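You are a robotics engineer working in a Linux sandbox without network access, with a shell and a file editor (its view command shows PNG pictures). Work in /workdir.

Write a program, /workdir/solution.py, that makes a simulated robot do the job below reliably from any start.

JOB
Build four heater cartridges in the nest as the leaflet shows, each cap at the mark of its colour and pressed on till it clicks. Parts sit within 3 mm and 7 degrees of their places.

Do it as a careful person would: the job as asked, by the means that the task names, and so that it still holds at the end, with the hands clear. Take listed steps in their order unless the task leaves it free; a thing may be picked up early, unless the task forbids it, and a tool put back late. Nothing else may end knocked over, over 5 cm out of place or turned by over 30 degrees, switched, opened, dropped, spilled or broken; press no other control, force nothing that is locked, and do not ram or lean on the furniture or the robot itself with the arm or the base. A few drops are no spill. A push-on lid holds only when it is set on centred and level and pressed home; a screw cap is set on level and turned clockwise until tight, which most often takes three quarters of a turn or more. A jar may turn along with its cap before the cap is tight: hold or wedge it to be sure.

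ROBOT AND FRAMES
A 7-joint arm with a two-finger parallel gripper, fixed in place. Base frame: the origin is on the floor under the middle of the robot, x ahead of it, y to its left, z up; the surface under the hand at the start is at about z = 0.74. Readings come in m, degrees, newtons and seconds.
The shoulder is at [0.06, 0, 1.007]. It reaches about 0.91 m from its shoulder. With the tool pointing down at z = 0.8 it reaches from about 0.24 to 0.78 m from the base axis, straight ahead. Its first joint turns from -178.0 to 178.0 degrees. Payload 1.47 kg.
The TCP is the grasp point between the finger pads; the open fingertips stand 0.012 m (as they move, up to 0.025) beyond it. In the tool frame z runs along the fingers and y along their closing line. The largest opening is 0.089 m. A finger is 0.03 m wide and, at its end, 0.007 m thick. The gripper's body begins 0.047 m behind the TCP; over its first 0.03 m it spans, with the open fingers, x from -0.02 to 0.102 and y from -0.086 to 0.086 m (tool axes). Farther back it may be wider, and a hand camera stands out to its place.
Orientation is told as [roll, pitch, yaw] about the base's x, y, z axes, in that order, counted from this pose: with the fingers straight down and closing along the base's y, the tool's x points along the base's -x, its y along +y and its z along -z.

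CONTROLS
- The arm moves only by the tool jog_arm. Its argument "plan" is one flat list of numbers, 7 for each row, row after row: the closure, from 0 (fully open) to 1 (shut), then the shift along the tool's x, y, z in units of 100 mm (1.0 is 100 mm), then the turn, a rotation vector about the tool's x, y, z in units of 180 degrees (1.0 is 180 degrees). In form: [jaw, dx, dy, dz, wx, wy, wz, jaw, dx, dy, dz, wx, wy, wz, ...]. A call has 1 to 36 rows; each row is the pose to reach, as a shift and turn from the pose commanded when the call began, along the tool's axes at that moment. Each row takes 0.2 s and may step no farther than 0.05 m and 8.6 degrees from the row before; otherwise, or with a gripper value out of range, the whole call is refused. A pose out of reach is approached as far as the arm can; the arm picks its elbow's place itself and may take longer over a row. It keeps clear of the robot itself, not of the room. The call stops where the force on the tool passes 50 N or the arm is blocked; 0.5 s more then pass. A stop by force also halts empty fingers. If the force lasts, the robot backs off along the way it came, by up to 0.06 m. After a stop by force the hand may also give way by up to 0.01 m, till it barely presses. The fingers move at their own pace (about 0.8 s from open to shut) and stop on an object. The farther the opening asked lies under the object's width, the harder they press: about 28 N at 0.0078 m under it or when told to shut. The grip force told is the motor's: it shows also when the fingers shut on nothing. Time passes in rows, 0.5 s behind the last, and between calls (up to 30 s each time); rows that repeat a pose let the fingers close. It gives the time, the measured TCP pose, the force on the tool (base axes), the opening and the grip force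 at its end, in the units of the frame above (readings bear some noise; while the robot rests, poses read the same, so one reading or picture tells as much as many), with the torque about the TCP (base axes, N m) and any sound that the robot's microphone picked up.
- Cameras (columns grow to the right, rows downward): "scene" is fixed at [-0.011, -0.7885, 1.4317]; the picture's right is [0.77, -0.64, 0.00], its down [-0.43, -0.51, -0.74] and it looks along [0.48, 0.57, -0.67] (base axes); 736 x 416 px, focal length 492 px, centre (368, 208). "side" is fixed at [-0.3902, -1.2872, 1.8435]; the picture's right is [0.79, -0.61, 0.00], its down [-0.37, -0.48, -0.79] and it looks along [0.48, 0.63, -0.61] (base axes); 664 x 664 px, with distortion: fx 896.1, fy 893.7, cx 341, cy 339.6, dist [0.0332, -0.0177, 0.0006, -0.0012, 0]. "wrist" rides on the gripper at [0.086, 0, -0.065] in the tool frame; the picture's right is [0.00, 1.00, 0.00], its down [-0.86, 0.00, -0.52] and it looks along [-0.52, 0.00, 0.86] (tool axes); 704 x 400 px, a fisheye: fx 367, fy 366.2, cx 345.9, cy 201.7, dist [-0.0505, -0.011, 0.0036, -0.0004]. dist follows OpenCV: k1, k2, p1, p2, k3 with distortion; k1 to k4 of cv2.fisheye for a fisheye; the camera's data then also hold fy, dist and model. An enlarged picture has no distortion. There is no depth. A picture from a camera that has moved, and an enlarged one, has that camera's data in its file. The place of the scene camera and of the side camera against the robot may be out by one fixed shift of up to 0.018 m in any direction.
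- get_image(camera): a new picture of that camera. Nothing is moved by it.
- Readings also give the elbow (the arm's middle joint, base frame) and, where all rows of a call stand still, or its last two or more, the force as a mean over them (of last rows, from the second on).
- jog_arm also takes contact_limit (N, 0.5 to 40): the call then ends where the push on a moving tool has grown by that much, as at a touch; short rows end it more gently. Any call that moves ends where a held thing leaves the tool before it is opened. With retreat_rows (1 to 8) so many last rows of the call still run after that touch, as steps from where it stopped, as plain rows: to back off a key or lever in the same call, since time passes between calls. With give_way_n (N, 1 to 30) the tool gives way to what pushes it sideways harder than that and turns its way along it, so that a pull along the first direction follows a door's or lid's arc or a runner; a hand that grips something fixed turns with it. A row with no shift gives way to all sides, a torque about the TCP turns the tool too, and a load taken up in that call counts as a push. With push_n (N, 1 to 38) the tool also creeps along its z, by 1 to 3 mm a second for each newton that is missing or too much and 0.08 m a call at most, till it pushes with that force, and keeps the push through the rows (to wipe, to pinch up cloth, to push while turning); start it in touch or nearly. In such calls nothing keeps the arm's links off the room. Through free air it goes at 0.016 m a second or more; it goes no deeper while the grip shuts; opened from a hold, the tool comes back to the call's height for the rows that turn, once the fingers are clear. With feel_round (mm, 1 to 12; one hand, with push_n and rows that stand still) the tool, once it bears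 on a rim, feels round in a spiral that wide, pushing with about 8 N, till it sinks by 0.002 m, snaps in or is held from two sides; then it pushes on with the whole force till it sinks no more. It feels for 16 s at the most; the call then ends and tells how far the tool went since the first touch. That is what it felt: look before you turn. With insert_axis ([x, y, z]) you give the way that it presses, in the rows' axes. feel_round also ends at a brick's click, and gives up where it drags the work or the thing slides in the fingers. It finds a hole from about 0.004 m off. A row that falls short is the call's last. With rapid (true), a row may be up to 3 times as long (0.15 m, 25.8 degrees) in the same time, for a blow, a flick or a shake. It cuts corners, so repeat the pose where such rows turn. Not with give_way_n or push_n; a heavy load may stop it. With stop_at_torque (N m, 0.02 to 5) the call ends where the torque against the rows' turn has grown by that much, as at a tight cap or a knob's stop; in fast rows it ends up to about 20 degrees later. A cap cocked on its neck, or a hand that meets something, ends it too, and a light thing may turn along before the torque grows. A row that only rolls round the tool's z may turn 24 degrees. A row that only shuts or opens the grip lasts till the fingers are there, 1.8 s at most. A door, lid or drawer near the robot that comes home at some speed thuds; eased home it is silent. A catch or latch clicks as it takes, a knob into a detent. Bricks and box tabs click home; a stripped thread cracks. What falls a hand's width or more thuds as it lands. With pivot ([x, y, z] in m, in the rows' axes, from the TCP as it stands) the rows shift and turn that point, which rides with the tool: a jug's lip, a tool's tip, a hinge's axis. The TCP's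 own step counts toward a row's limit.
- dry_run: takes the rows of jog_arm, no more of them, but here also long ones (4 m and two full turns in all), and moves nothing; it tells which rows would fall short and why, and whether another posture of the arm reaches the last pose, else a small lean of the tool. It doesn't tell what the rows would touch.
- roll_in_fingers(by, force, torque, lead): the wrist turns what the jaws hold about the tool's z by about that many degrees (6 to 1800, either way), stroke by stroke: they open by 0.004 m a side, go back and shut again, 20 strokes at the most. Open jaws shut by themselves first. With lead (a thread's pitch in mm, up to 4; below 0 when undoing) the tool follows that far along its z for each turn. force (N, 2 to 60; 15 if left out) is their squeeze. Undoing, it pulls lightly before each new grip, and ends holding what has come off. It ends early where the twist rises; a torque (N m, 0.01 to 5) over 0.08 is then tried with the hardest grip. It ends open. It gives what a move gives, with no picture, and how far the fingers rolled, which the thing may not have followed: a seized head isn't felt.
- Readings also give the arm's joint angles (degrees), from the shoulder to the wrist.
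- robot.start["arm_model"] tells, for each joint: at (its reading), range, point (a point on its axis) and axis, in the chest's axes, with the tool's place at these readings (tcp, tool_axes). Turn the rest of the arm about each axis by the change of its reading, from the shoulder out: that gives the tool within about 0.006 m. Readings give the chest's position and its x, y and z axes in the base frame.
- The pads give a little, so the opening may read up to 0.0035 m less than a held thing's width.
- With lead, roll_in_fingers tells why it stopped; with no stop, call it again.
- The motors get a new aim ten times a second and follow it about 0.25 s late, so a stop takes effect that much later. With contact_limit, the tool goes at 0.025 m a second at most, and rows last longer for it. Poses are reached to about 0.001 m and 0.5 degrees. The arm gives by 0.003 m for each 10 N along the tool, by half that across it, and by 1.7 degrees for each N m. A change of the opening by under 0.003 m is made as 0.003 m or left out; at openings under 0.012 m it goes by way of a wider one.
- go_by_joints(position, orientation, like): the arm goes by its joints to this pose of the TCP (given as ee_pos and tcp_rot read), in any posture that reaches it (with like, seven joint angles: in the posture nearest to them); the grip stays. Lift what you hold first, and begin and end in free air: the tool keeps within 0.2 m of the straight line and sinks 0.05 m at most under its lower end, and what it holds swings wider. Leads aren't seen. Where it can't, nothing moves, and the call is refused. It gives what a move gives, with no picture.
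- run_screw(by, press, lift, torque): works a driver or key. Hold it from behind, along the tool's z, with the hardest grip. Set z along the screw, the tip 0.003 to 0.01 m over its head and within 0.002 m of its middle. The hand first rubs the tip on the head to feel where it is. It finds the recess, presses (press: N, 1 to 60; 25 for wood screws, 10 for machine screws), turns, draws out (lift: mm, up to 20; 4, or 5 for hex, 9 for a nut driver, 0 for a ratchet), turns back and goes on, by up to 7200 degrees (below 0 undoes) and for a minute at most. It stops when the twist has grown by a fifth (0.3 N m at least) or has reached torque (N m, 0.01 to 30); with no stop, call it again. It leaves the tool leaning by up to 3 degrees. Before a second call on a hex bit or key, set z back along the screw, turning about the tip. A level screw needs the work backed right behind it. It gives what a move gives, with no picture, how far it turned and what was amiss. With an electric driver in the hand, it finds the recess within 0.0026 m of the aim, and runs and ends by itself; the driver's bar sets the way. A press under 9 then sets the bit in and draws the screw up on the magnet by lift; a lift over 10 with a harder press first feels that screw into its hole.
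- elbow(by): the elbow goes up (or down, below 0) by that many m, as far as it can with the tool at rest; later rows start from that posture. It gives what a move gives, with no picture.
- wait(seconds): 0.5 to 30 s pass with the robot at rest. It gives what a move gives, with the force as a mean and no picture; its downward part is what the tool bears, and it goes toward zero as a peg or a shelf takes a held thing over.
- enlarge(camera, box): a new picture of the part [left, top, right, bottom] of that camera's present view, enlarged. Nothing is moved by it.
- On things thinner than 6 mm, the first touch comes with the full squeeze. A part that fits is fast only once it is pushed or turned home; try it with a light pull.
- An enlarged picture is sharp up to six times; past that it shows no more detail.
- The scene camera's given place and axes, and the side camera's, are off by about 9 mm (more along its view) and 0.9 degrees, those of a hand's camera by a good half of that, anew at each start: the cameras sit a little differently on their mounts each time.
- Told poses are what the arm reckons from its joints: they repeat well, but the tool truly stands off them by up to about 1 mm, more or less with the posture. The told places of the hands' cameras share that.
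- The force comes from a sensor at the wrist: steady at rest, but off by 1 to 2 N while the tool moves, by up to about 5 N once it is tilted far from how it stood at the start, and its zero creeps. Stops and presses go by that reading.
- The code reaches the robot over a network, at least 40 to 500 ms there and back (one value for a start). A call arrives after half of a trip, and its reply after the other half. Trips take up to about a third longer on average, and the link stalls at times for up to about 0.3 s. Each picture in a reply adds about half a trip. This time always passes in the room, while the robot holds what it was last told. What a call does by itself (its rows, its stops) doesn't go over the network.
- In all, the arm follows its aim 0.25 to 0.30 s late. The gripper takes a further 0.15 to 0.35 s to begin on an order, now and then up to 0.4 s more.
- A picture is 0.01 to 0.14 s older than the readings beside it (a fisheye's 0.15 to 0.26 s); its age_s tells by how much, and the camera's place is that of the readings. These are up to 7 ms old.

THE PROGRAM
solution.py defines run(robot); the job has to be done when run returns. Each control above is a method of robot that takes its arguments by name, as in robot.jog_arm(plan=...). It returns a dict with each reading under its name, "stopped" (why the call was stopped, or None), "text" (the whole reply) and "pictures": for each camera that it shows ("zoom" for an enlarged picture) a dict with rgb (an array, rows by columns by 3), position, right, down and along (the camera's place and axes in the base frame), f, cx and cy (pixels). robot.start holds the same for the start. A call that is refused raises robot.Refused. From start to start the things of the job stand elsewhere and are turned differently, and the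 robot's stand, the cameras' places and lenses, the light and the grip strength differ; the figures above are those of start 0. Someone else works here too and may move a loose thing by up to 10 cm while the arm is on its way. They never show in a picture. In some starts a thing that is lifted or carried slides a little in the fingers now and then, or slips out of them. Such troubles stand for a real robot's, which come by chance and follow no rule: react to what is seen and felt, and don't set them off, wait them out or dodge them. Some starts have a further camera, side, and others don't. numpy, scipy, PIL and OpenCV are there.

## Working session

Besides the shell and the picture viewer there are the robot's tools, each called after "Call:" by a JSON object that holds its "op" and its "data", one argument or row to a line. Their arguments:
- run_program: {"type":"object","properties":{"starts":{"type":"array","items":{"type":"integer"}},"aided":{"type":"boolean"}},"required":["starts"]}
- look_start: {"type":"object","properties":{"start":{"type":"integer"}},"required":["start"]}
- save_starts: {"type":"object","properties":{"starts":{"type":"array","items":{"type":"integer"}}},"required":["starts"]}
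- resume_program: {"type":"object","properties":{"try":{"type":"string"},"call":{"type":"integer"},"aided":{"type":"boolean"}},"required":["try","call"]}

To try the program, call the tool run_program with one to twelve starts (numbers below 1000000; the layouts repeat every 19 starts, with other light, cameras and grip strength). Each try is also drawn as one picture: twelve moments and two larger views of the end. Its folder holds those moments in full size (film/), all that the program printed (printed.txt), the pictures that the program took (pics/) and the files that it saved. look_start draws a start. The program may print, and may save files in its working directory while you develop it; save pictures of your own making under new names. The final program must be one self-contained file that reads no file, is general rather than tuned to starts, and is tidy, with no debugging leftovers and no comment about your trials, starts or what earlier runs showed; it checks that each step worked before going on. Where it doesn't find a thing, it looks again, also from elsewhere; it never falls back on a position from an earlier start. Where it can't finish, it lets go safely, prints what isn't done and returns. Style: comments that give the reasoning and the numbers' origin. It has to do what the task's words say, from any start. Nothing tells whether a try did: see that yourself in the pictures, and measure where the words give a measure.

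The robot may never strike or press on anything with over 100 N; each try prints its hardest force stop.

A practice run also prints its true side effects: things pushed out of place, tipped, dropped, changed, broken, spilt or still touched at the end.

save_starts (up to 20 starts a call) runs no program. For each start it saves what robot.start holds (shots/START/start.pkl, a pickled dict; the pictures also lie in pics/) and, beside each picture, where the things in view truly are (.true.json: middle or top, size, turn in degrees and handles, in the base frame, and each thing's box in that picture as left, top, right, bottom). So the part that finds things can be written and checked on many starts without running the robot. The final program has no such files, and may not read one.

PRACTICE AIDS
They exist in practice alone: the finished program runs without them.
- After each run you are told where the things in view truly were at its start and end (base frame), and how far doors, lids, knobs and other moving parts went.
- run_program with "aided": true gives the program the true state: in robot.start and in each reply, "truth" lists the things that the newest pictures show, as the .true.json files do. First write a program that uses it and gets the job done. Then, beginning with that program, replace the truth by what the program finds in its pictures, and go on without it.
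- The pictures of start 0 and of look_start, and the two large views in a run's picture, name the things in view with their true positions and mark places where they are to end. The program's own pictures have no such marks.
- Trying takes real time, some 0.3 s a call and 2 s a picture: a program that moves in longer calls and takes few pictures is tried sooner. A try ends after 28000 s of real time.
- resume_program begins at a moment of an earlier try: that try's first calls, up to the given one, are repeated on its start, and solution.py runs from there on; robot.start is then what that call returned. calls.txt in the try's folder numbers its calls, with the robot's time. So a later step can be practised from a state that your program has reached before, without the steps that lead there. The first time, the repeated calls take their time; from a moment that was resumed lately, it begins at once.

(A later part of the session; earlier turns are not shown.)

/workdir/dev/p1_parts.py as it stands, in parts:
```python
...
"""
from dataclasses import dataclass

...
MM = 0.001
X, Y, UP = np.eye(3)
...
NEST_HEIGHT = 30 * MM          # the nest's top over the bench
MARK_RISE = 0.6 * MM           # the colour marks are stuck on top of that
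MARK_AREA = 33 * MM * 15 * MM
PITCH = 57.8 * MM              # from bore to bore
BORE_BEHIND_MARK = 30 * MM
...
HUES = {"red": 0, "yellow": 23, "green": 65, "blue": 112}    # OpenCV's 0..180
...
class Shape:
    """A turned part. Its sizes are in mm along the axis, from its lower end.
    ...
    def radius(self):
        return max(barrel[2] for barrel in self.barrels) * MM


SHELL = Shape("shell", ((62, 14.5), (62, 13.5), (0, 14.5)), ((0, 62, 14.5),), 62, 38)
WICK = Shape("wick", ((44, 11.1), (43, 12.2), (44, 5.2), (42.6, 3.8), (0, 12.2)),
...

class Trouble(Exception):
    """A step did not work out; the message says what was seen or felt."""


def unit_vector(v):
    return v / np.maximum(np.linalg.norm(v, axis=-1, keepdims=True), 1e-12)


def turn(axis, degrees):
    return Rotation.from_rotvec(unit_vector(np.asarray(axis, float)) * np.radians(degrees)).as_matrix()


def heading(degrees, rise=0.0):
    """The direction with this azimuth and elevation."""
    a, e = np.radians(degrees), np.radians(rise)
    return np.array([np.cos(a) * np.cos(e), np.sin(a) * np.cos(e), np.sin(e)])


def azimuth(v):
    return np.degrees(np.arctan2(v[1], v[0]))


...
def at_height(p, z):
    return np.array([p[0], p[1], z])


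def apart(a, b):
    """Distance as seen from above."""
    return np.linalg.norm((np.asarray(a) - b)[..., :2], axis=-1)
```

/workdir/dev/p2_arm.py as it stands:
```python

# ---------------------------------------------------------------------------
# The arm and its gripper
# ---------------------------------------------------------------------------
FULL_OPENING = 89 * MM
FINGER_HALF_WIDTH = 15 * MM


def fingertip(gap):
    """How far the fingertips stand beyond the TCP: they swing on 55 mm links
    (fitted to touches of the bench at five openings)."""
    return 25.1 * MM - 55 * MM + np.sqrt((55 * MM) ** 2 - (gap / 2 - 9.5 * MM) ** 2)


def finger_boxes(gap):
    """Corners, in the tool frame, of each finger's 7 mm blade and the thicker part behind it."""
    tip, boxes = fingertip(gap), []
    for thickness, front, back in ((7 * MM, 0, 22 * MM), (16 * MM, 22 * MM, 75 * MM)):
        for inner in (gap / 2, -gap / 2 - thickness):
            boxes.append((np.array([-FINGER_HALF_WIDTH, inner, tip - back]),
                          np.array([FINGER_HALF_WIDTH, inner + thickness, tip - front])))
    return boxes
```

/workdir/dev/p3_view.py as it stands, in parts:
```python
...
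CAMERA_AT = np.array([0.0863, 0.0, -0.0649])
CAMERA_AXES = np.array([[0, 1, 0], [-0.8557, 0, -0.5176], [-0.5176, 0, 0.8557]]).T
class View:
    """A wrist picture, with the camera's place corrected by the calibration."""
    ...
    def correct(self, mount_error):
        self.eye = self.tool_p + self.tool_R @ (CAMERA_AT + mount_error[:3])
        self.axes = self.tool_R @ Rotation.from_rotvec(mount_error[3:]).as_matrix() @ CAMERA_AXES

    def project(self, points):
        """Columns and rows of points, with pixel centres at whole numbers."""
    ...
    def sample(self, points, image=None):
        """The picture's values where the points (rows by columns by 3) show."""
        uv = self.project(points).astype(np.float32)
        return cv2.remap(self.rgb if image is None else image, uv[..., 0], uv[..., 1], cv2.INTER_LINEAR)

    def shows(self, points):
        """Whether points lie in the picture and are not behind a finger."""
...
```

View /tmp/a.png

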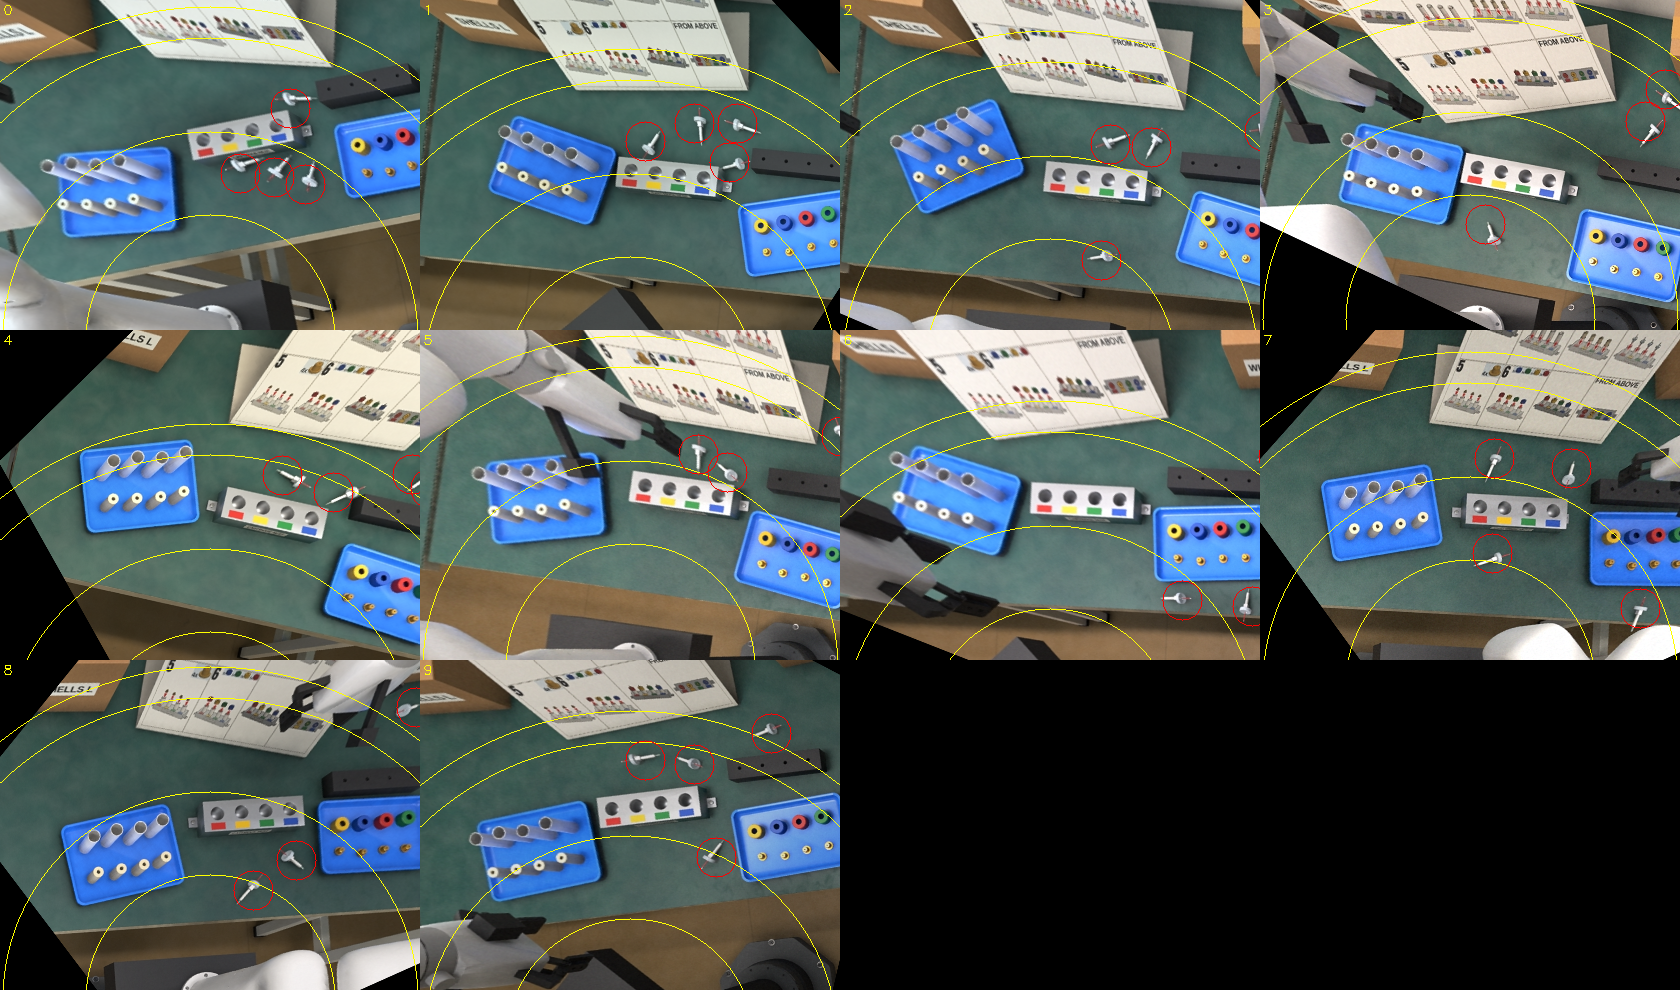

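View /tmp/b.png

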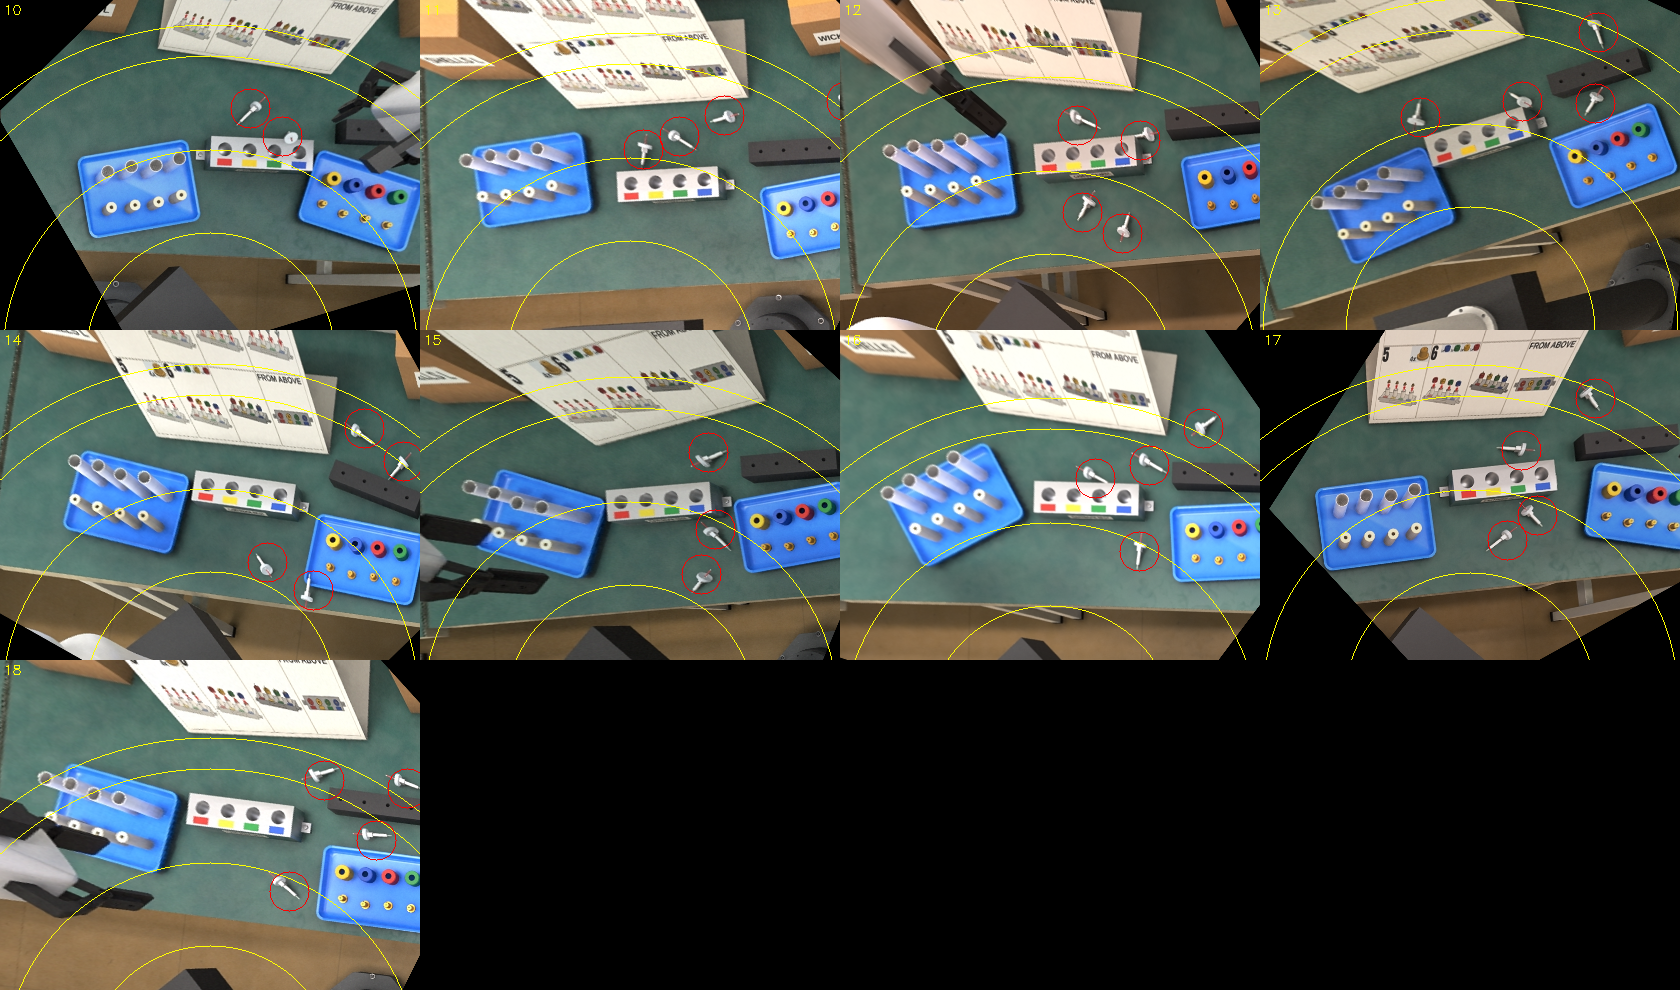

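```bash
cd /workdir && python3 - <<'E'
import re
s=open('dev/p1_parts.py').read()
a=s.index('SHELL = Shape'); b=s.index('class Trouble')
s=s[:a]+'''SHELL = Shape("shell", ((62, 14.5), (62, 13.5), (0.4, 14.6)), ((0, 62, 14.5),), 62, 38)
WICK = Shape("wick", ((44, 11.2), (43, 12.2), (44, 5.0), (42.8, 3.8), (1, 12.3)),
             ((0, 43, 12.2),), 44, 22)
UNIT = Shape("unit", ((61.7, 11.7), (60.9, 12.5), (53.8, 12.5), (11, 3.05), (61.7, 3.2), (82.7, 0.8)),
             ((3, 11, 1.6), (11, 42, 3.25), (53.8, 60.9, 12.5), (61.7, 82.3, 0.9)), 57.3, 36.6)
CONTACT = Shape("contact", ((12, 5.55), (10.8, 6.5), (12, 1.15), (2.4, 10), (0.2, 10.1)),
                ((0, 2.4, 10), (2.4, 10.8, 6.45)), 12, 53)
CAP = Shape("cap", ((17, 15.3), (15.6, 16.7), (17, 7.1), (0.2, 16.8)), ((0, 15.6, 16.7),), 17, 47)


'''+s[b:]
open('dev/p1_parts.py','w').write(s)
s=open('dev/p2_arm.py').read()
s+='''

def hand_facing(camera_azimuth, lean=0.0):
    """The tool's axes with the fingers down, or leaning toward the camera's side."""
    return turn(UP, camera_azimuth) @ turn(Y, -lean) @ np.diag([1.0, -1, -1])


class Kinematics:
    """The arm's model, worked for many poses at once."""

    def __init__(self, start):
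        model = start["arm_model"]
        chest, origin = np.array(start["chest axes"]).T, np.array(start["chest position"])
        self.at, self.limits = np.radians(model["at"]), np.radians(model["range"])
        self.points = np.array(model["point"]) @ chest.T + origin
        self.axes = unit_vector(np.array(model["axis"]) @ chest.T)
        self.tcp = chest @ model["tcp"] + origin
        self.tool = Rotation.from_matrix(chest @ np.array(model["tool_axes"]).T).as_matrix()
        self.shoulder = self.points[1]
        bends = np.outer(np.linspace(0, 1, 50), np.eye(7)[3])
        self.span = np.linalg.norm(self.forward(bends)[2][:, 5] - self.shoulder, axis=1).max()

    def forward(self, q):
        """The tool's places and axes, and each joint's point and axis."""
        R, shift = np.tile(np.eye(3), (len(q), 1, 1)), np.zeros((len(q), 3))
        points, axes = [], []
        for i, (point, axis) in enumerate(zip(self.points, self.axes)):
            points.append(R @ point + shift)
            axes.append(R @ axis)
            R = R @ Rotation.from_rotvec(np.outer(q[:, i] - self.at[i], axis)).as_matrix()
            shift = points[-1] - R @ point
        return R @ self.tcp + shift, R @ self.tool, np.stack(points, 1), np.stack(axes, 1)

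    def solve(self, p, R):
        """Joint angles with the elbow up, and the strain of each posture (inf: out of reach)."""
        outward = np.arctan2(*(p - self.shoulder)[:, 1::-1].T)
        sideways = np.arctan2(-R[:, 0, 1], R[:, 1, 1]) + np.pi
        q = np.tile([0, 0.3, 0, 1.8, 0, 1.0, 0], (len(p), 1))
        q[:, 0], q[:, 6] = outward, (outward - sideways + np.pi) % (2 * np.pi) - np.pi
        low, high = self.limits.T + np.radians([[6], [-6]])
        for step in range(40):
            now_p, now_R, points, axes = self.forward(q)
            # 0.3 m of miss counts like one radian.
            miss = np.c_[p - now_p, 0.3 * Rotation.from_matrix(R @ now_R.transpose(0, 2, 1)).as_rotvec()]
            J = np.concatenate([np.cross(axes, now_p[:, None] - points), 0.3 * axes], 2)
            elbow_up = np.diag(np.eye(7)[2]) * (2e-3 if step < 28 else 0)
            change = np.linalg.solve(J @ J.transpose(0, 2, 1) + elbow_up + 3e-4 * np.eye(7),
                                     J @ miss[..., None] - (q @ elbow_up)[..., None])[..., 0]
            change *= 0.4 / np.maximum(np.abs(change).max(1, keepdims=True), 0.4)
            q = np.clip(q + change, low, high)
        wrist = points[:, 5] - self.shoulder
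        slack = self.span - np.linalg.norm(wrist, axis=1)
        from_column = np.linalg.norm(wrist[:, :2], axis=1)
        strain = (0.15 * (q[:, [2, 4, 6]] ** 2).sum(1)
                  + 3 * np.maximum(0, 0.5 - np.minimum(q - low, high - q)).sum(1)
                  + 30 * np.maximum(0, 0.05 - slack) + 20 * np.maximum(0, 0.25 - from_column))
        # The model is good to 6 mm; wrist and column are each about 65 mm in radius.
        reached = (np.linalg.norm(miss, axis=1) < 2 * MM) & (slack > 4 * MM) & (from_column > 0.17)
        return q, np.where(reached, strain, np.inf)


class Arm:
    """Moves by absolute poses, counted in the frame that the wrist camera is told in."""
    ROW_SHIFT, ROW_TURN, ROWS = 45 * MM, 8.0, 34      # a little under jog_arm's limits

    def __init__(self, robot):
        self.robot, self.model = robot, Kinematics(robot.start)
        self.reading_offset = np.zeros(3)
        self.sounds = []
        self.read(robot.start)
        self.opening = self.gap

    def read(self, reply):
        self.p = np.array(reply["ee_pos"]) - self.reading_offset
        self.R = Rotation.from_euler("xyz", reply["tcp_rot"], degrees=True).as_matrix() @ np.diag([-1.0, 1, -1])
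        self.joints = np.radians(reply["joint angles"])
        self.force = np.array(reply.get("mean force", reply["force"]))
        self.gap = reply["finger_gap"]
        if reply.get("heard"):
            self.sounds.append(str(reply["heard"]))
        return reply

    def agree_with(self, view):
        """The TCP reading and the camera's told place differ by up to 1 mm; aiming goes by the camera."""
        self.reading_offset += self.p - view.tool_p
        self.p, self.R = view.tool_p, view.tool_R

    def rows(self, poses):
        jaw = float(np.clip(1 - self.opening / FULL_OPENING, 0, 1))
        return [float(x) for p, R in poses for x in
                (jaw, *((p - self.p) @ self.R / 0.1), *(Rotation.from_matrix(self.R.T @ R).as_rotvec() / np.pi))]

    def line(self, p, R, start=None):
        """Poses one row apart on the straight way to a pose."""
        from_p, from_R = start or (self.p, self.R)
        twist = Rotation.from_matrix(from_R.T @ R).as_rotvec()
        count = 1 + int(max(np.linalg.norm(p - from_p) / self.ROW_SHIFT,
                            np.degrees(np.linalg.norm(twist)) / self.ROW_TURN))
        return [(from_p + t * (p - from_p), from_R @ Rotation.from_rotvec(t * twist).as_matrix())
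                for t in np.arange(1, count + 1) / count]

    def sweep(self, p, R, start=None):
        """A straight way that turns as the joints would, so that none runs into its stop."""
        from_p, from_R, from_q = start or (self.p, self.R, self.joints)
        q, _ = self.model.solve(p[None], R[None])
        count = 1 + int(np.degrees(np.abs(q - from_q).max()) / 24)
        t = np.arange(1, count)[:, None] / count
        between = zip(from_p + t * (p - from_p), self.model.forward(from_q + t * (q - from_q))[1]) if count > 1 else ()
        poses = [(from_p, from_R)]
        for pose in (*between, (p, R)):
            poses += self.line(*pose, start=poses[-1])
        return poses[1:]

    def follow(self, poses, **options):
        """Runs through the poses; gives the reason if the move was stopped."""
        for first in range(0, len(poses), self.ROWS):
            some = poses[first:first + self.ROWS]
            some = self.line(*some[0]) + some[1:] + some[-1:]
            reply = self.read(self.robot.jog_arm(plan=self.rows(some[:36]), **options))
            if reply["stopped"]:
                return reply["stopped"]
        return None

    def move(self, p, R=None, **options):
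        return self.follow(self.line(p, self.R if R is None else R), **options)

    def set_opening(self, opening):
        self.opening = opening
        self.read(self.robot.jog_arm(plan=self.rows([(self.p, self.R)] * 3)))

    def unwind(self, p, R):
        """Goes to a pose by the joints, into the elbow-up posture. Only for high above the bench."""
        q, _ = self.model.solve(p[None], R[None])
        angles = Rotation.from_matrix(R @ np.diag([-1.0, 1, -1])).as_euler("xyz", degrees=True)
        self.read(self.robot.go_by_joints(position=p.tolist(), orientation=angles.tolist(),
                                          like=np.degrees(q[0]).tolist()))
'''
open('dev/p2_arm.py','w').write(s)
E
cat > dev/p4_nest.py <<'E'


# ---------------------------------------------------------------------------
# The nest's colour marks, and the calibration of the camera on them
# ---------------------------------------------------------------------------
def level_grid(centre, along, half_sizes, cell):
    """Points on a level rectangle: columns run along the given direction, rows to its left."""
    u, v = (np.arange(-half, half, cell) for half in half_sizes)
    return centre + u[None, :, None] * along + v[:, None, None] * np.cross(UP, along)


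def hue_distance(hue, colour):
    return np.abs((hue.astype(int) - HUES[colour] + 90) % 180 - 90)


def colour_patches(view, grid, colour):
    """The middles of patches that have this colour and a mark's size."""
    cell = np.linalg.norm(grid[0, 1] - grid[0, 0])
    image = view.sample(grid)
    hue, saturation, _ = cv2.split(cv2.cvtColor(cv2.GaussianBlur(image, (0, 0), 1), cv2.COLOR_RGB2HSV))
    found = []
    # Exposure decides how saturated a mark looks, so several levels are tried.
    for level in (140, 110, 80, 55):
        mask = (hue_distance(hue, colour) < 20) & (saturation > level)
        count, labels, stats, _ = cv2.connectedComponentsWithStats(mask.astype(np.uint8))
        for i in np.flatnonzero(np.abs(stats[:, 4] * cell ** 2 / MARK_AREA - 1) < 0.35):
            patch = labels == i
            sides = np.sqrt(12 * np.linalg.eigvalsh(np.cov(grid[patch][:, :2].T)))
            middle = grid[patch].mean(0)
            if (np.all(np.abs(sides - MARK_SIDES) < 4.5 * MM) and view.shows(grid[patch]).all()
                    and all(apart(middle, other) > 10 * MM for other in found)):
                found.append(middle)
    return found


def find_marks(view, height):
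    """The four marks by colour, if the view shows them in a row at the bores' pitch."""
    grid = level_grid(at_height(view.eye, height), X, (0.45, 0.45), 1 * MM)
    patches = [colour_patches(view, grid, colour) for colour in HUES]
    for four in itertools.product(*patches):
        offsets = np.array(four) - np.mean(four, axis=0)
        along = np.linalg.svd(offsets)[2][0]
        ranks = np.argsort(np.argsort(offsets @ along))
        if apart(offsets, np.outer(ranks - 1.5, along) * PITCH).max() < 7 * MM:
            return dict(zip(HUES, four))
    return None


def mark_pixel(view, guess, along, colour):
    """Where a mark's middle is in the picture, to a fraction of a pixel."""
    near = colour_patches(view, level_grid(guess, along, (50 * MM, 40 * MM), 0.5 * MM), colour)
    if not near:
        return None
    grid = level_grid(near[0], along, MARK_SIDES[::-1] / 2 + 4 * MM, 0.25 * MM)
    image = view.sample(grid).astype(float)
    chroma = image - image.mean(2, keepdims=True)
    inside = np.median(chroma[32:-32, 32:-32], axis=(0, 1))
    around = np.median(np.r_[chroma[0], chroma[-1], chroma[:, 0], chroma[:, -1]], axis=0)
    share = (chroma - around) @ (inside - around) / np.sum((inside - around) ** 2)
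    weight = np.clip(2 * share - 0.5, 0, 1)[..., None]
    return view.project((grid * weight).sum((0, 1)) / weight.sum())


def calibrate(views, marks):
    """The camera's mount error and the marks' places that agree best with all the views."""
    mount_error = np.zeros(6)
    for _ in range(3):
        places = np.array(list(marks.values()))
        along = unit_vector(at_height(np.linalg.svd(places - places.mean(0))[2][0], 0))
        seen = [(view, i, mark_pixel(view, place, along, colour))
                for view in views for i, (colour, place) in enumerate(marks.items())]
        seen = [sighting for sighting in seen if sighting[2] is not None]
        if len(seen) < 2.5 * len(views):
            raise Trouble("the nest's marks show in too few pictures to calibrate the camera")

        def misses(x):
            for view in views:
                view.correct(x[:6])
            return np.concatenate([view.project(np.r_[x[7 + 2 * i:9 + 2 * i], x[6]]) - pixel
                                   for view, i, pixel in seen])

        start = np.r_[mount_error, places[:, 2].mean(), places[:, :2].ravel()]
        x = least_squares(misses, start, loss="soft_l1", f_scale=0.4, x_scale=MM).x
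        scatter = np.median(np.abs(misses(x)))
        mount_error = x[:6]
        marks = {colour: np.r_[x[7 + 2 * i:9 + 2 * i], x[6]] for i, colour in enumerate(marks)}
    if scatter > 1.0:
        raise Trouble(f"the camera's calibration leaves {scatter:.1f} pixels of scatter")
    return mount_error, marks


class Nest:
    """The nest's place: along runs to the robot's right, back away from the robot."""

    def __init__(self, marks, shoulder):
        places = np.array(list(marks.values()))
        middle = places.mean(0)
        self.back = unit_vector(np.cross(UP, np.linalg.svd(places - middle)[2][0]))
        self.back *= np.sign(self.back @ (middle - shoulder))
        self.along = np.cross(self.back, UP)
        self.middle = middle + BORE_BEHIND_MARK * self.back - MARK_RISE * UP
        self.bench = self.middle[2] - NEST_HEIGHT
        order = sorted(marks, key=lambda colour: marks[colour] @ self.along)
        self.bores = {colour: self.middle + (i - 1.5) * PITCH * self.along for i, colour in enumerate(order)}

    def point(self, along, back, height):
        return at_height(self.middle + along * self.along + back * self.back, self.bench + height)
E
sed -i 's/^from dataclasses import dataclass/import itertools\nfrom dataclasses import dataclass/; s/^MARK_AREA = .*/MARK_SIDES = np.array([15, 33]) * MM\nMARK_AREA = MARK_SIDES.prod()/' dev/p1_parts.py
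cat > dev/e6.py <<'E'

import pickle
def run(robot):
    arm=Arm(robot); shots=[]; err=np.zeros(6)
    def wide(tag):
        r=robot.get_image(camera='wrist'); v=View(r['pictures']['wrist'],err,arm.gap); arm.agree_with(v); shots.append((tag,v.picture,arm.gap)); return v
    def go(p,R):
        s=arm.follow(arm.sweep(p,R)); print(np.round((arm.p-p)*1e3,1),np.degrees(arm.joints).round(),s or '')
    sh=arm.model.shoulder
    def over(az,r,lean): return at_height(sh+r*heading(az),1.04),hand_facing(az,lean)
    try:
        arm.unwind(*over(15,0.40,25)); print(np.degrees(arm.joints).round())
        for az in (15,-25,55,-65,95):
            go(*over(az,0.40,25)); marks=find_marks(wide('find'),0.77)
            if marks: break
        print(marks); nest=Nest(marks,sh); mid=np.mean(list(marks.values()),0); views=[]
        for yaw,lean,dist in ((0,25,0.27),(-60,0,0.21),(-120,20,0.25),(-50,-15,0.27),(0,0,0.20),(50,25,0.21),(120,0,0.23),(65,-10,0.28)):
            R=hand_facing(azimuth(nest.back)+yaw,lean); go(mid-R@(CAMERA_AT+dist*CAMERA_AXES[:,2]),R); views.append(wide('cal'))
        try:
            err,marks=calibrate(views,marks); print(err,marks); nest=Nest(marks,sh)
        except Trouble as e: print(e)
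        a0=azimuth(nest.middle-sh)
        for az,r,lean in ((35,.38,28),(0,.38,28),(-35,.38,28),(-65,.38,28),(-55,.60,36),(-35,.62,36),(-12,.60,36),(15,.58,36)):
            go(*over(a0+az,r,lean)); wide('survey')
        R=arm.R; p=arm.p
        for poses in ([(p+[0.5,0,0],R)],[(p+[0,0,-0.05],R)],[(at_height(sh+0.3*heading(a0),0.83),hand_facing(a0,70))],[(p,hand_facing(a0+100)),(p,hand_facing(a0+170)),(p,hand_facing(a0+230))]):
            r=robot.dry_run(plan=arm.rows(poses)); print({k:v for k,v in r.items()})
    finally: pickle.dump(shots,open('shots.pkl','wb'))
E
cat dev/p1_parts.py dev/p2_arm.py dev/p3_view.py dev/p4_nest.py dev/e6.py > solution.py
python3 - <<'E'
import pickle,time
exec(open('/workdir/solution.py').read())
s=pickle.load(open('/workdir/shots/0/start.pkl','rb')); k=Kinematics(s); print(k.span)
P=[];R=[]
for r,yaw,lean,z in ((.4,0,25,1.04),(.62,0,36,1.04),(.45,90,0,.8),(.45,-170,0,.8),(.45,0,45,.83),(.4,45,45,.83),(.4,90,45,.83),(.4,64,66,.83),(.55,0,66,.83),(.36,70,50,.83),(.72,0,0,.76),(.85,0,45,.76),(.3,0,-30,.76)):
    P.append([.06+r,0,z]); R.append(hand_facing(yaw,lean))
t=time.time(); q,c=k.solve(np.array(P),np.array(R)); print(time.time()-t); np.set_printoptions(suppress=True); print(np.c_[np.degrees(q).round(),c.round(2)])
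t=time.time(); k.solve(np.array(P*50),np.array(R*50)); print(time.time()-t)
E
```

```text
0.6488543225196336
0.009985685348510742
[[   0.    -34.      0.    145.     -0.     44.      0.      0.46]
 [   0.      5.     -0.    114.     -0.     25.      0.      0.  ]
 [   0.     12.     -0.    133.     -0.     35.    -90.      0.37]
 [   1.     12.     -1.    133.      0.     35.    169.       inf]
 [   0.     12.      0.    163.      0.    -39.     -0.      1.41]
 [ -12.     -3.      0.    154.     88.     37.   -136.      1.58]
 [ -20.     13.     -0.    132.     47.     64.   -143.      1.17]
 [ -30.     14.     -0.    143.     77.     69.   -155.      2.15]
 [   0.     38.     -0.    143.      0.    -67.     -0.      0.35]
 [ -25.      2.     -0.    149.     64.     58.   -145.      1.55]
 [   0.     72.      0.     37.     -0.     71.      0.      1.36]
 [   0.     78.     -0.     47.     -0.     10.      0.      1.07]
 [   0.     15.      0.    137.      0.     58.      0.      0.  ]]
0.08907842636108398
```

Call:
{"op": "run_program", "data": {
  "starts": [10,14,8,15]
}}

```text
start 10: the program ran to its end; ended at 52 s after 39 calls; force stops 0; side effects: none; picture: runs/010_start10/film.png
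truly, at the start (base frame, m): large shell middle [0.164, 0.498, 0.775], turned -33.0 degrees; large wick middle [0.122, 0.434, 0.766], turned -33.0 degrees; large unit middle [0.787, -0.101, 0.75], turned 95.0 degrees; brass contact middle [0.512, 0.097, 0.75], turned -60.0 degrees; large shell middle [0.211, 0.472, 0.775], turned -33.0 degrees; large wick middle [0.165, 0.401, 0.766], turned -33.0 degrees; large unit middle [0.546, 0.273, 0.771], turned -126.0 degrees; brass contact middle [0.533, 0.046, 0.75], turned -60.0 degrees; large shell middle [0.252, 0.436, 0.775], turned -33.0 degrees; large wick middle [0.21, 0.37, 0.766], turned -33.0 degrees; large unit middle [0.535, 0.376, 0.75], turned 93.0 degrees; brass contact middle [0.564, 0.002, 0.75], turned -60.0 degrees; large shell middle [0.301, 0.412, 0.775], turned -33.0 degrees; large wick middle [0.259, 0.347, 0.766], turned -33.0 degrees; large unit middle [0.843, -0.004, 0.75], turned -1.0 degrees; brass contact middle [0.591, -0.045, 0.75], turned -60.0 degrees
truly, at the end (base frame, m): large shell middle [0.164, 0.498, 0.775], turned -33.0 degrees; large wick middle [0.122, 0.434, 0.766], turned -33.0 degrees; large unit middle [0.787, -0.101, 0.75], turned 95.0 degrees; brass contact middle [0.512, 0.097, 0.75], turned -60.0 degrees; large shell middle [0.211, 0.472, 0.775], turned -33.0 degrees; large wick middle [0.165, 0.401, 0.766], turned -33.0 degrees; large unit middle [0.546, 0.273, 0.771], turned -126.0 degrees; brass contact middle [0.533, 0.046, 0.75], turned -60.0 degrees; large shell middle [0.252, 0.436, 0.775], turned -33.0 degrees; large wick middle [0.21, 0.37, 0.766], turned -33.0 degrees; large unit middle [0.535, 0.376, 0.75], turned 93.0 degrees; brass contact middle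 [0.564, 0.002, 0.75], turned -60.0 degrees; large shell middle [0.301, 0.412, 0.775], turned -33.0 degrees; large wick middle [0.259, 0.347, 0.766], turned -33.0 degrees; large unit middle [0.843, -0.004, 0.75], turned -1.0 degrees; brass contact middle [0.591, -0.045, 0.75], turned -60.0 degrees
 45.  -0.]
[-0.2 -0.3  0. ] [ 14. -34.   0. 145.   1.  44.  -1.] 
{'red': array([0.39992506, 0.32847726, 0.77      ]), 'yellow': array([0.44027128, 0.28744574, 0.77      ]), 'green': array([0.4811355 , 0.24629241, 0.77      ]), 'blue': array([0.52199183, 0.20486567, 0.77      ])}
[-0.1  0.3 -0.2] [ 32. -14.  -0. 145.  12.  25. -22.] 
[-0.2 -0.6 -0.7] [ 29.  11.   3. 118.  -1.  51.  48.] 
[0.7 0.4 0.4] [ 43.  12.   0. 109. -19.  70. 126.] 
[ 0.4 -0.   0.5] [18. 31.  9. 82.  3. 80. 30.] 
[-1.2 -0.1 -0.5] [ 18.  12.  17. 119.  -4.  50.  -8.] 
[ 0.9 -0.5 -0.4] [  2.   3.  21. 132.  35.  42. -97.] 
[-1.2  0.1  0.1] [  10.    3.   27.  125.   -2.   53. -126.] 
[ 0.5 -0.2  0.4] [ 23.  15.  26. 106. -16.  67. -54.] 
[-0.00311596 -0.00489575 -0.00147902  0.00406486 -0.00063487 -0.00737373] {'red': array([0.39246882, 0.33229137, 0.77014415]), 'yellow': array([0.43355154, 0.29132707, 0.77014415]), 'green': array([0.47446731, 0.2504315 , 0.77014415]), 'blue': array([0.51553166, 0.20945344, 0.77014415])}
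[-0.3 -0.9 -0.3] [ 41. -45.  24. 149.  28.  47. -22.] 
[ 0.9 -0.  -0.1] [ 18. -42.  15. 149.  17.  44. -13.] 
[-0.8  0.4  0.3] [ -6. -41.   6. 150.   6.  42.  -4.] 
[ 0.4 -0.9  0.9] [-26. -41.  -3. 150.  -3.  43.   2.] 
[ 0.8  0.6 -0. ] [-20.   1.   0. 119.  -1.  24.   1.] 
[-1.6  0.3 -1.6] [ -9.   5.  10. 115.  -2.  24.   1.] 
[0.2 0.3 0.4] [  3.   1.  21. 119.  -1.  24.   1.] 
[ 0.2 -0.1 -0. ] [ 16.  -3.  33. 123.   3.  24.  -2.] 
{'stopped': None, 'text': 'would fall short: row 1 (row 1: the arm is stretched; short by 0.184 m and 0.0 degrees; no clear posture reaches the last pose from here)', 'would fall short': 'row 1 (row 1: the arm is stretched; short by 0.184 m and 0.0 degrees; no clear posture reaches the last pose from here)', 'pictures': {}}
{'stopped': None, 'text': 'every row is in reach', 'every row is in reach': '', 'pictures': {}}
{'stopped': None, 'text': 'would fall short: row 1 (row 1: joint 4, 5 at its end (1 is at the shoulder); short by 0.047 m and 5.0 degrees; no clear posture reaches the last pose from here; it does with the tool turned by [-18.0, 13.0, -20.0] degrees about the base axes)', 'would fall short': 'row 1 (row 1: joint 4, 5 at its end (1 is at the shoulder); short by 0.047 m and 5.0 degrees; no clear posture reaches the last pose from here; it does with the tool turned by [-18.0, 13.0, -20.0] degrees about the base axes)', 'pictures': {}}
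{'stopped': None, 'text': 'every row is in reach', 'every row is in reach': '', 'pictures': {}}

start 14: the program ran to its end; ended at 48 s after 39 calls; force stops 0; side effects: none; picture: runs/010_start14/film.png
truly, at the start (base frame, m): large shell middle [0.176, 0.576, 0.775], turned -51.0 degrees; large wick middle [0.116, 0.527, 0.766], turned -51.0 degrees; large unit middle [0.366, 0.171, 0.75], turned -1.0 degrees; brass contact middle [0.491, 0.072, 0.75], turned -49.0 degrees; large shell middle [0.212, 0.535, 0.775], turned -51.0 degrees; large wick middle [0.147, 0.483, 0.766], turned -51.0 degrees; large unit middle [0.412, 0.051, 0.755], turned -50.0 degrees; brass contact middle [0.522, 0.027, 0.75], turned -49.0 degrees; large shell middle [0.241, 0.489, 0.775], turned -51.0 degrees; large wick middle [0.18, 0.44, 0.766], turned -51.0 degrees; large unit middle [0.772, 0.166, 0.75], turned 140.0 degrees; brass contact middle [0.561, -0.01, 0.75], turned -49.0 degrees; large shell middle [0.28, 0.451, 0.775], turned -51.0 degrees; large wick middle [0.219, 0.402, 0.766], turned -51.0 degrees; large unit middle [0.745, 0.286, 0.75], turned -157.0 degrees; brass contact middle [0.597, -0.05, 0.75], turned -49.0 degrees
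truly, at the end (base frame, m): large shell middle [0.176, 0.576, 0.775], turned -51.0 degrees; large wick middle [0.116, 0.527, 0.766], turned -51.0 degrees; large unit middle [0.366, 0.171, 0.75], turned -1.0 degrees; brass contact middle [0.491, 0.072, 0.75], turned -49.0 degrees; large shell middle [0.212, 0.535, 0.775], turned -51.0 degrees; large wick middle [0.147, 0.483, 0.766], turned -51.0 degrees; large unit middle [0.412, 0.051, 0.755], turned -50.0 degrees; brass contact middle [0.522, 0.027, 0.75], turned -49.0 degrees; large shell middle [0.241, 0.489, 0.775], turned -51.0 degrees; large wick middle [0.18, 0.44, 0.766], turned -51.0 degrees; large unit middle [0.772, 0.166, 0.75], turned 140.0 degrees; brass contact middle [0.561, -0.01, 0.75], turned -49.0 degrees; large shell middle [0.28, 0.451, 0.775], turned -51.0 degrees; large wick middle [0.219, 0.402, 0.766], turned -51.0 degrees; large unit middle [0.745, 0.286, 0.75], turned -157.0 degrees; brass contact middle [0.597, -0.05, 0.75], turned -49.0 degrees
.  44.  -0.]
[ 0.7 -0.3  0.5] [ 15. -34.   0. 144.  -0.  45.   0.] 
{'red': array([0.35396769, 0.36447716, 0.77      ]), 'yellow': array([0.39439096, 0.32402486, 0.77      ]), 'green': array([0.43457159, 0.28379091, 0.77      ]), 'blue': array([0.47524387, 0.24348063, 0.77      ])}
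[-0.1  0.7 -0.4] [ 34. -17.   6. 148.  10.  24. -12.] 
[ 0.6 -0.5  0.2] [ 28.   8.  11. 122.  -2.  51.  55.] 
[-0.2  0.1 -0.3] [ 40.  11.   9. 110. -19.  72. 133.] 
[ 0.4 -1.1  0.4] [18. 26. 15. 90.  2. 77. 36.] 
[-0.5  0.4 -0. ] [ 18.  10.  23. 122.  -5.  49.  -1.] 
[0.7 0.1 0.3] [  6.  -2.  24. 138.  38.  39. -93.] 
[-0.5  0.1 -0.3] [  13.    1.   31.  128.   -0.   52. -121.] 
[ 0.2 -0.4  0.3] [ 26.  14.  30. 106. -16.  68. -48.] 
[ 0.00950281 -0.00100068 -0.00210555 -0.00153784 -0.00788064 -0.00551087] {'red': array([0.35586955, 0.36880701, 0.77015799]), 'yellow': array([0.39733027, 0.32780647, 0.77015799]), 'green': array([0.43874353, 0.2868476 , 0.77015799]), 'blue': array([0.48024508, 0.24583507, 0.77015799])}
[-0.1  0.8 -0.7] [ 46. -45.  26. 149.  29.  47. -22.] 
[-0.3  0.1  0.6] [ 22. -42.  16. 150.  18.  45. -14.] 
[ 0.4  0.2 -0.1] [ -2. -41.   7. 150.   8.  43.  -7.] 
[-0.4 -0.2  1.1] [-23. -41.  -1. 150.  -2.  43.   1.] 
[0.2 0.7 0.3] [-17.   1.   3. 119.  -0.  24.   0.] 
[-0.2  0.1  0.2] [ -6.   5.  13. 114.  -2.  24.   2.] 
[ 0.1 -0.1 -0.7] [  5.   1.  24. 119.  -2.  24.   1.] 
[ 0.6 -0.2  0.7] [ 19.  -3.  36. 123.   4.  24.  -3.] 
{'stopped': None, 'text': 'would fall short: row 1 (row 1: the arm is stretched; short by 0.163 m and 0.0 degrees; no clear posture reaches the last pose from here)', 'would fall short': 'row 1 (row 1: the arm is stretched; short by 0.163 m and 0.0 degrees; no clear posture reaches the last pose from here)', 'pictures': {}}
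{'stopped': None, 'text': 'every row is in reach', 'every row is in reach': '', 'pictures': {}}
{'stopped': None, 'text': 'would fall short: row 1 (row 1: joint 4, 5 at its end (1 is at the shoulder); short by 0.05 m and 5.0 degrees; no clear posture reaches the last pose from here; it does with the tool turned by [-19.0, 11.0, -20.0] degrees about the base axes)', 'would fall short': 'row 1 (row 1: joint 4, 5 at its end (1 is at the shoulder); short by 0.05 m and 5.0 degrees; no clear posture reaches the last pose from here; it does with the tool turned by [-19.0, 11.0, -20.0] degrees about the base axes)', 'pictures': {}}
{'stopped': None, 'text': 'every row is in reach', 'every row is in reach': '', 'pictures': {}}

start 8: the program ran to its end; ended at 65 s after 39 calls; force stops 0; side effects: none; picture: runs/010_start8/film.png
truly, at the start (base frame, m): large shell middle [0.443, 0.268, 0.775], turned -81.0 degrees; large wick middle [0.367, 0.256, 0.766], turned -81.0 degrees; large unit middle [0.314, -0.121, 0.75], turned 48.0 degrees; brass contact middle [0.394, -0.349, 0.75], turned -91.0 degrees; large shell middle [0.454, 0.215, 0.775], turned -81.0 degrees; large wick middle [0.371, 0.202, 0.766], turned -81.0 degrees; large unit middle [0.38, -0.229, 0.75], turned 147.0 degrees; brass contact middle [0.386, -0.403, 0.75], turned -91.0 degrees; large shell middle [0.455, 0.16, 0.775], turned -81.0 degrees; large wick middle [0.378, 0.148, 0.766], turned -81.0 degrees; large unit middle [0.726, -0.54, 0.75], turned -160.0 degrees; brass contact middle [0.39, -0.457, 0.75], turned -91.0 degrees; large shell middle [0.47, 0.108, 0.775], turned -81.0 degrees; large wick middle [0.392, 0.096, 0.766], turned -81.0 degrees; large unit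 middle [0.567, -0.639, 0.75], turned 112.0 degrees; brass contact middle [0.391, -0.511, 0.75], turned -91.0 degrees
truly, at the end (base frame, m): large shell middle [0.443, 0.268, 0.775], turned -81.0 degrees; large wick middle [0.367, 0.256, 0.766], turned -81.0 degrees; large unit middle [0.314, -0.121, 0.75], turned 48.0 degrees; brass contact middle [0.394, -0.349, 0.75], turned -91.0 degrees; large shell middle [0.454, 0.215, 0.775], turned -81.0 degrees; large wick middle [0.371, 0.202, 0.766], turned -81.0 degrees; large unit middle [0.38, -0.229, 0.75], turned 147.0 degrees; brass contact middle [0.386, -0.403, 0.75], turned -91.0 degrees; large shell middle [0.455, 0.16, 0.775], turned -81.0 degrees; large wick middle [0.378, 0.148, 0.766], turned -81.0 degrees; large unit middle [0.726, -0.54, 0.75], turned -160.0 degrees; brass contact middle [0.39, -0.457, 0.75], turned -91.0 degrees; large shell middle [0.47, 0.108, 0.775], turned -81.0 degrees; large wick middle [0.392, 0.096, 0.766], turned -81.0 degrees; large unit middle [0.567, -0.639, 0.75], turned 112.0 degrees; brass contact middle [0.391, -0.511, 0.75], turned -91.0 degrees
  0. 144.   0.  45.  -0.] 
{'red': array([ 0.46463985, -0.03643108,  0.77      ]), 'yellow': array([ 0.46419199, -0.09325629,  0.77      ]), 'green': array([ 0.46386368, -0.15018159,  0.77      ]), 'blue': array([ 0.46374271, -0.20711055,  0.77      ])}
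[ 0.6 -0.5  0.2] [  1. -28. -23. 155.  -4.  27. -18.] 
[ 0.2  1.  -0.2] [ -8.   0. -11. 131.  -0.  48.  42.] 
[ 0.4 -0.2  0.5] [ -2.   0.  -5. 124. -20.  66. 124.] 
[-0.7 -0.2 -0.2] [-21.  20.  -6.  99.   8.  76.  21.] 
[-0.7  0.  -0.2] [-17.   1.   0. 132.  -0.  47. -16.] 
[ 0.9 -0.2  0.6] [ -21.   -6.   -9.  141.   34.   46. -104.] 
[-0.7 -0.2  0.1] [ -13.   -9.   -0.  138.   -0.   51. -133.] 
[ 0.3  0.6 -0.2] [-10.   0.   9. 122. -10.  62. -61.] 
[ 0.00253646  0.00162673 -0.00873043  0.00126793  0.00054773 -0.00765393] {'red': array([ 0.46343933, -0.04257678,  0.77029684]), 'yellow': array([ 0.46368447, -0.10062684,  0.77029684]), 'green': array([ 0.46392302, -0.15862089,  0.77029684]), 'blue': array([ 0.46420716, -0.21666213,  0.77029684])}
[-0.7  0.4 -1.2] [ -1. -43.  17. 150.  19.  44. -14.] 
[ 0.2 -1.   0.3] [-26. -41.   8. 150.   8.  43.  -6.] 
[0.1 0.9 0.4] [-31. -43. -18. 149. -20.  45.  16.] 
[-0.4 -0.   0.2] [-23. -60. -42. 146. -54.  65.  41.] 
[ 0.6 -0.5  0.1] [ 26. -30. -88. 115. -54.  38.  36.] 
[-0.3  0.4  0.8] [ 53. -30. -94. 111. -53.  38.  34.] 
[ 1.1 -0.3 -0.9] [ 69. -27. -89. 115. -51.  35.  34.] 
[-0.1  0.1  0.2] [ 86. -24. -82. 120. -46.  33.  32.] 
{'stopped': None, 'text': 'would fall short: row 1 (row 1: the arm is stretched; short by 0.255 m and 0.0 degrees; no clear posture reaches the last pose from here)', 'would fall short': 'row 1 (row 1: the arm is stretched; short by 0.255 m and 0.0 degrees; no clear posture reaches the last pose from here)', 'pictures': {}}
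{'stopped': None, 'text': 'every row is in reach', 'every row is in reach': '', 'pictures': {}}
{'stopped': None, 'text': 'would fall short: row 1 (row 1: joint 4, 5 at its end (1 is at the shoulder); short by 0.047 m and 5.0 degrees; no clear posture reaches the last pose from here; it does with the tool turned by [-10.0, 3.0, -28.0] degrees about the base axes)', 'would fall short': 'row 1 (row 1: joint 4, 5 at its end (1 is at the shoulder); short by 0.047 m and 5.0 degrees; no clear posture reaches the last pose from here; it does with the tool turned by [-10.0, 3.0, -28.0] degrees about the base axes)', 'pictures': {}}
{'stopped': None, 'text': 'every row is in reach', 'every row is in reach': '', 'pictures': {}}

start 15: the program ran to its end; ended at 47 s after 39 calls; force stops 0; side effects: none; picture: runs/010_start15/film.png
truly, at the start (base frame, m): large shell middle [0.284, 0.539, 0.775], turned -66.0 degrees; large wick middle [0.214, 0.509, 0.766], turned -66.0 degrees; large unit middle [0.418, 0.078, 0.75], turned 79.0 degrees; brass contact middle [0.578, 0.014, 0.75], turned -39.0 degrees; large shell middle [0.309, 0.491, 0.775], turned -66.0 degrees; large wick middle [0.232, 0.458, 0.766], turned -66.0 degrees; large unit middle [0.653, 0.253, 0.75], turned -104.0 degrees; brass contact middle [0.615, -0.026, 0.75], turned -39.0 degrees; large shell middle [0.324, 0.439, 0.775], turned -66.0 degrees; large wick middle [0.252, 0.407, 0.766], turned -66.0 degrees; large unit middle [0.522, 0.12, 0.75], turned 170.0 degrees; brass contact middle [0.66, -0.056, 0.75], turned -39.0 degrees; large shell middle [0.351, 0.392, 0.775], turned -66.0 degrees; large wick middle [0.279, 0.36, 0.766], turned -66.0 degrees; large unit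 middle [0.883, -0.059, 0.75], turned 57.0 degrees; brass contact middle [0.702, -0.09, 0.75], turned -39.0 degrees
truly, at the end (base frame, m): large shell middle [0.284, 0.539, 0.775], turned -66.0 degrees; large wick middle [0.214, 0.509, 0.766], turned -66.0 degrees; large unit middle [0.418, 0.078, 0.75], turned 79.0 degrees; brass contact middle [0.578, 0.014, 0.75], turned -39.0 degrees; large shell middle [0.309, 0.491, 0.775], turned -66.0 degrees; large wick middle [0.232, 0.458, 0.766], turned -66.0 degrees; large unit middle [0.653, 0.253, 0.75], turned -104.0 degrees; brass contact middle [0.615, -0.026, 0.75], turned -39.0 degrees; large shell middle [0.324, 0.439, 0.775], turned -66.0 degrees; large wick middle [0.252, 0.407, 0.766], turned -66.0 degrees; large unit middle [0.522, 0.12, 0.75], turned 170.0 degrees; brass contact middle [0.66, -0.056, 0.75], turned -39.0 degrees; large shell middle [0.351, 0.392, 0.775], turned -66.0 degrees; large wick middle [0.279, 0.36, 0.766], turned -66.0 degrees; large unit middle [0.883, -0.059, 0.75], turned 57.0 degrees; brass contact middle [0.702, -0.09, 0.75], turned -39.0 degrees
4.  -0.]
[-0.3  0.9  0.1] [ 15. -34.   0. 145.   0.  44.   0.] 
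{'red': array([0.42742278, 0.29645731, 0.77      ]), 'yellow': array([0.46841546, 0.25511546, 0.77      ]), 'green': array([0.50932755, 0.21368432, 0.77      ]), 'blue': array([0.55044177, 0.17258926, 0.77      ])}
[ 0.3 -0.3  0.3] [ 33. -12.  -7. 143.  15.  26. -30.] 
[-0.2 -0.3 -0.6] [ 31.  12.  -4. 116.   1.  52.  41.] 
[-0.4  0.7  0.6] [ 46.  12.  -8. 109. -18.  68. 121.] 
[ 0.2 -0.5 -0.1] [19. 34.  2. 77.  6. 83. 25.] 
[-0.6 -0.2 -0.3] [ 20.  13.  10. 117.  -3.  51. -13.] 
[0.6 0.2 0.3] [   2.    6.   16.  128.   33.   45. -101.] 
[-0.3 -0.5 -0. ] [   9.    4.   22.  124.   -2.   53. -132.] 
[-0.3  0.  -0.5] [ 22.  13.  22. 107. -16.  66. -59.] 
[-0.00098414  0.00080188 -0.00216104  0.00242541  0.00721278  0.00023151] {'red': array([0.42798593, 0.29629174, 0.77156813]), 'yellow': array([0.46917307, 0.25495765, 0.77156813]), 'green': array([0.51037018, 0.2136373 , 0.77156813]), 'blue': array([0.55160711, 0.17217333, 0.77156813])}
[ 0.2  0.5 -0.5] [ 39. -44.  22. 149.  24.  46. -18.] 
[ 0.5  0.2 -0.2] [ 16. -41.  12. 150.  14.  43. -10.] 
[-0.2 -0.1  0.4] [ -8. -41.   2. 150.   3.  43.  -2.] 
[-0.7 -0.7  0.2] [-29. -41.  -6. 150.  -6.  43.   5.] 
[ 0.7  0.7 -0.2] [-21.   1.  -4. 119.  -0.  24.   0.] 
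[-0.2  1.1 -0.4] [-11.   5.   5. 114.  -1.  25.   1.] 
[-0.3 -0.3  0.7] [  1.   1.  16. 119.  -1.  24.   1.] 
[-0.6 -0.3 -0.5] [ 15.  -3.  29. 123.   3.  24.  -2.] 
{'stopped': None, 'text': 'would fall short: row 1 (row 1: the arm is stretched; short by 0.199 m and 0.0 degrees; no clear posture reaches the last pose from here)', 'would fall short': 'row 1 (row 1: the arm is stretched; short by 0.199 m and 0.0 degrees; no clear posture reaches the last pose from here)', 'pictures': {}}
{'stopped': None, 'text': 'every row is in reach', 'every row is in reach': '', 'pictures': {}}
{'stopped': None, 'text': 'would fall short: row 1 (row 1: joint 4, 5 at its end (1 is at the shoulder); short by 0.046 m and 5.0 degrees; no clear posture reaches the last pose from here; it does with the tool turned by [9.0, 5.0, 28.0] degrees about the base axes)', 'would fall short': 'row 1 (row 1: joint 4, 5 at its end (1 is at the shoulder); short by 0.046 m and 5.0 degrees; no clear posture reaches the last pose from here; it does with the tool turned by [9.0, 5.0, 28.0] degrees about the base axes)', 'pictures': {}}
{'stopped': None, 'text': 'every row is in reach', 'every row is in reach': '', 'pictures': {}}
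```

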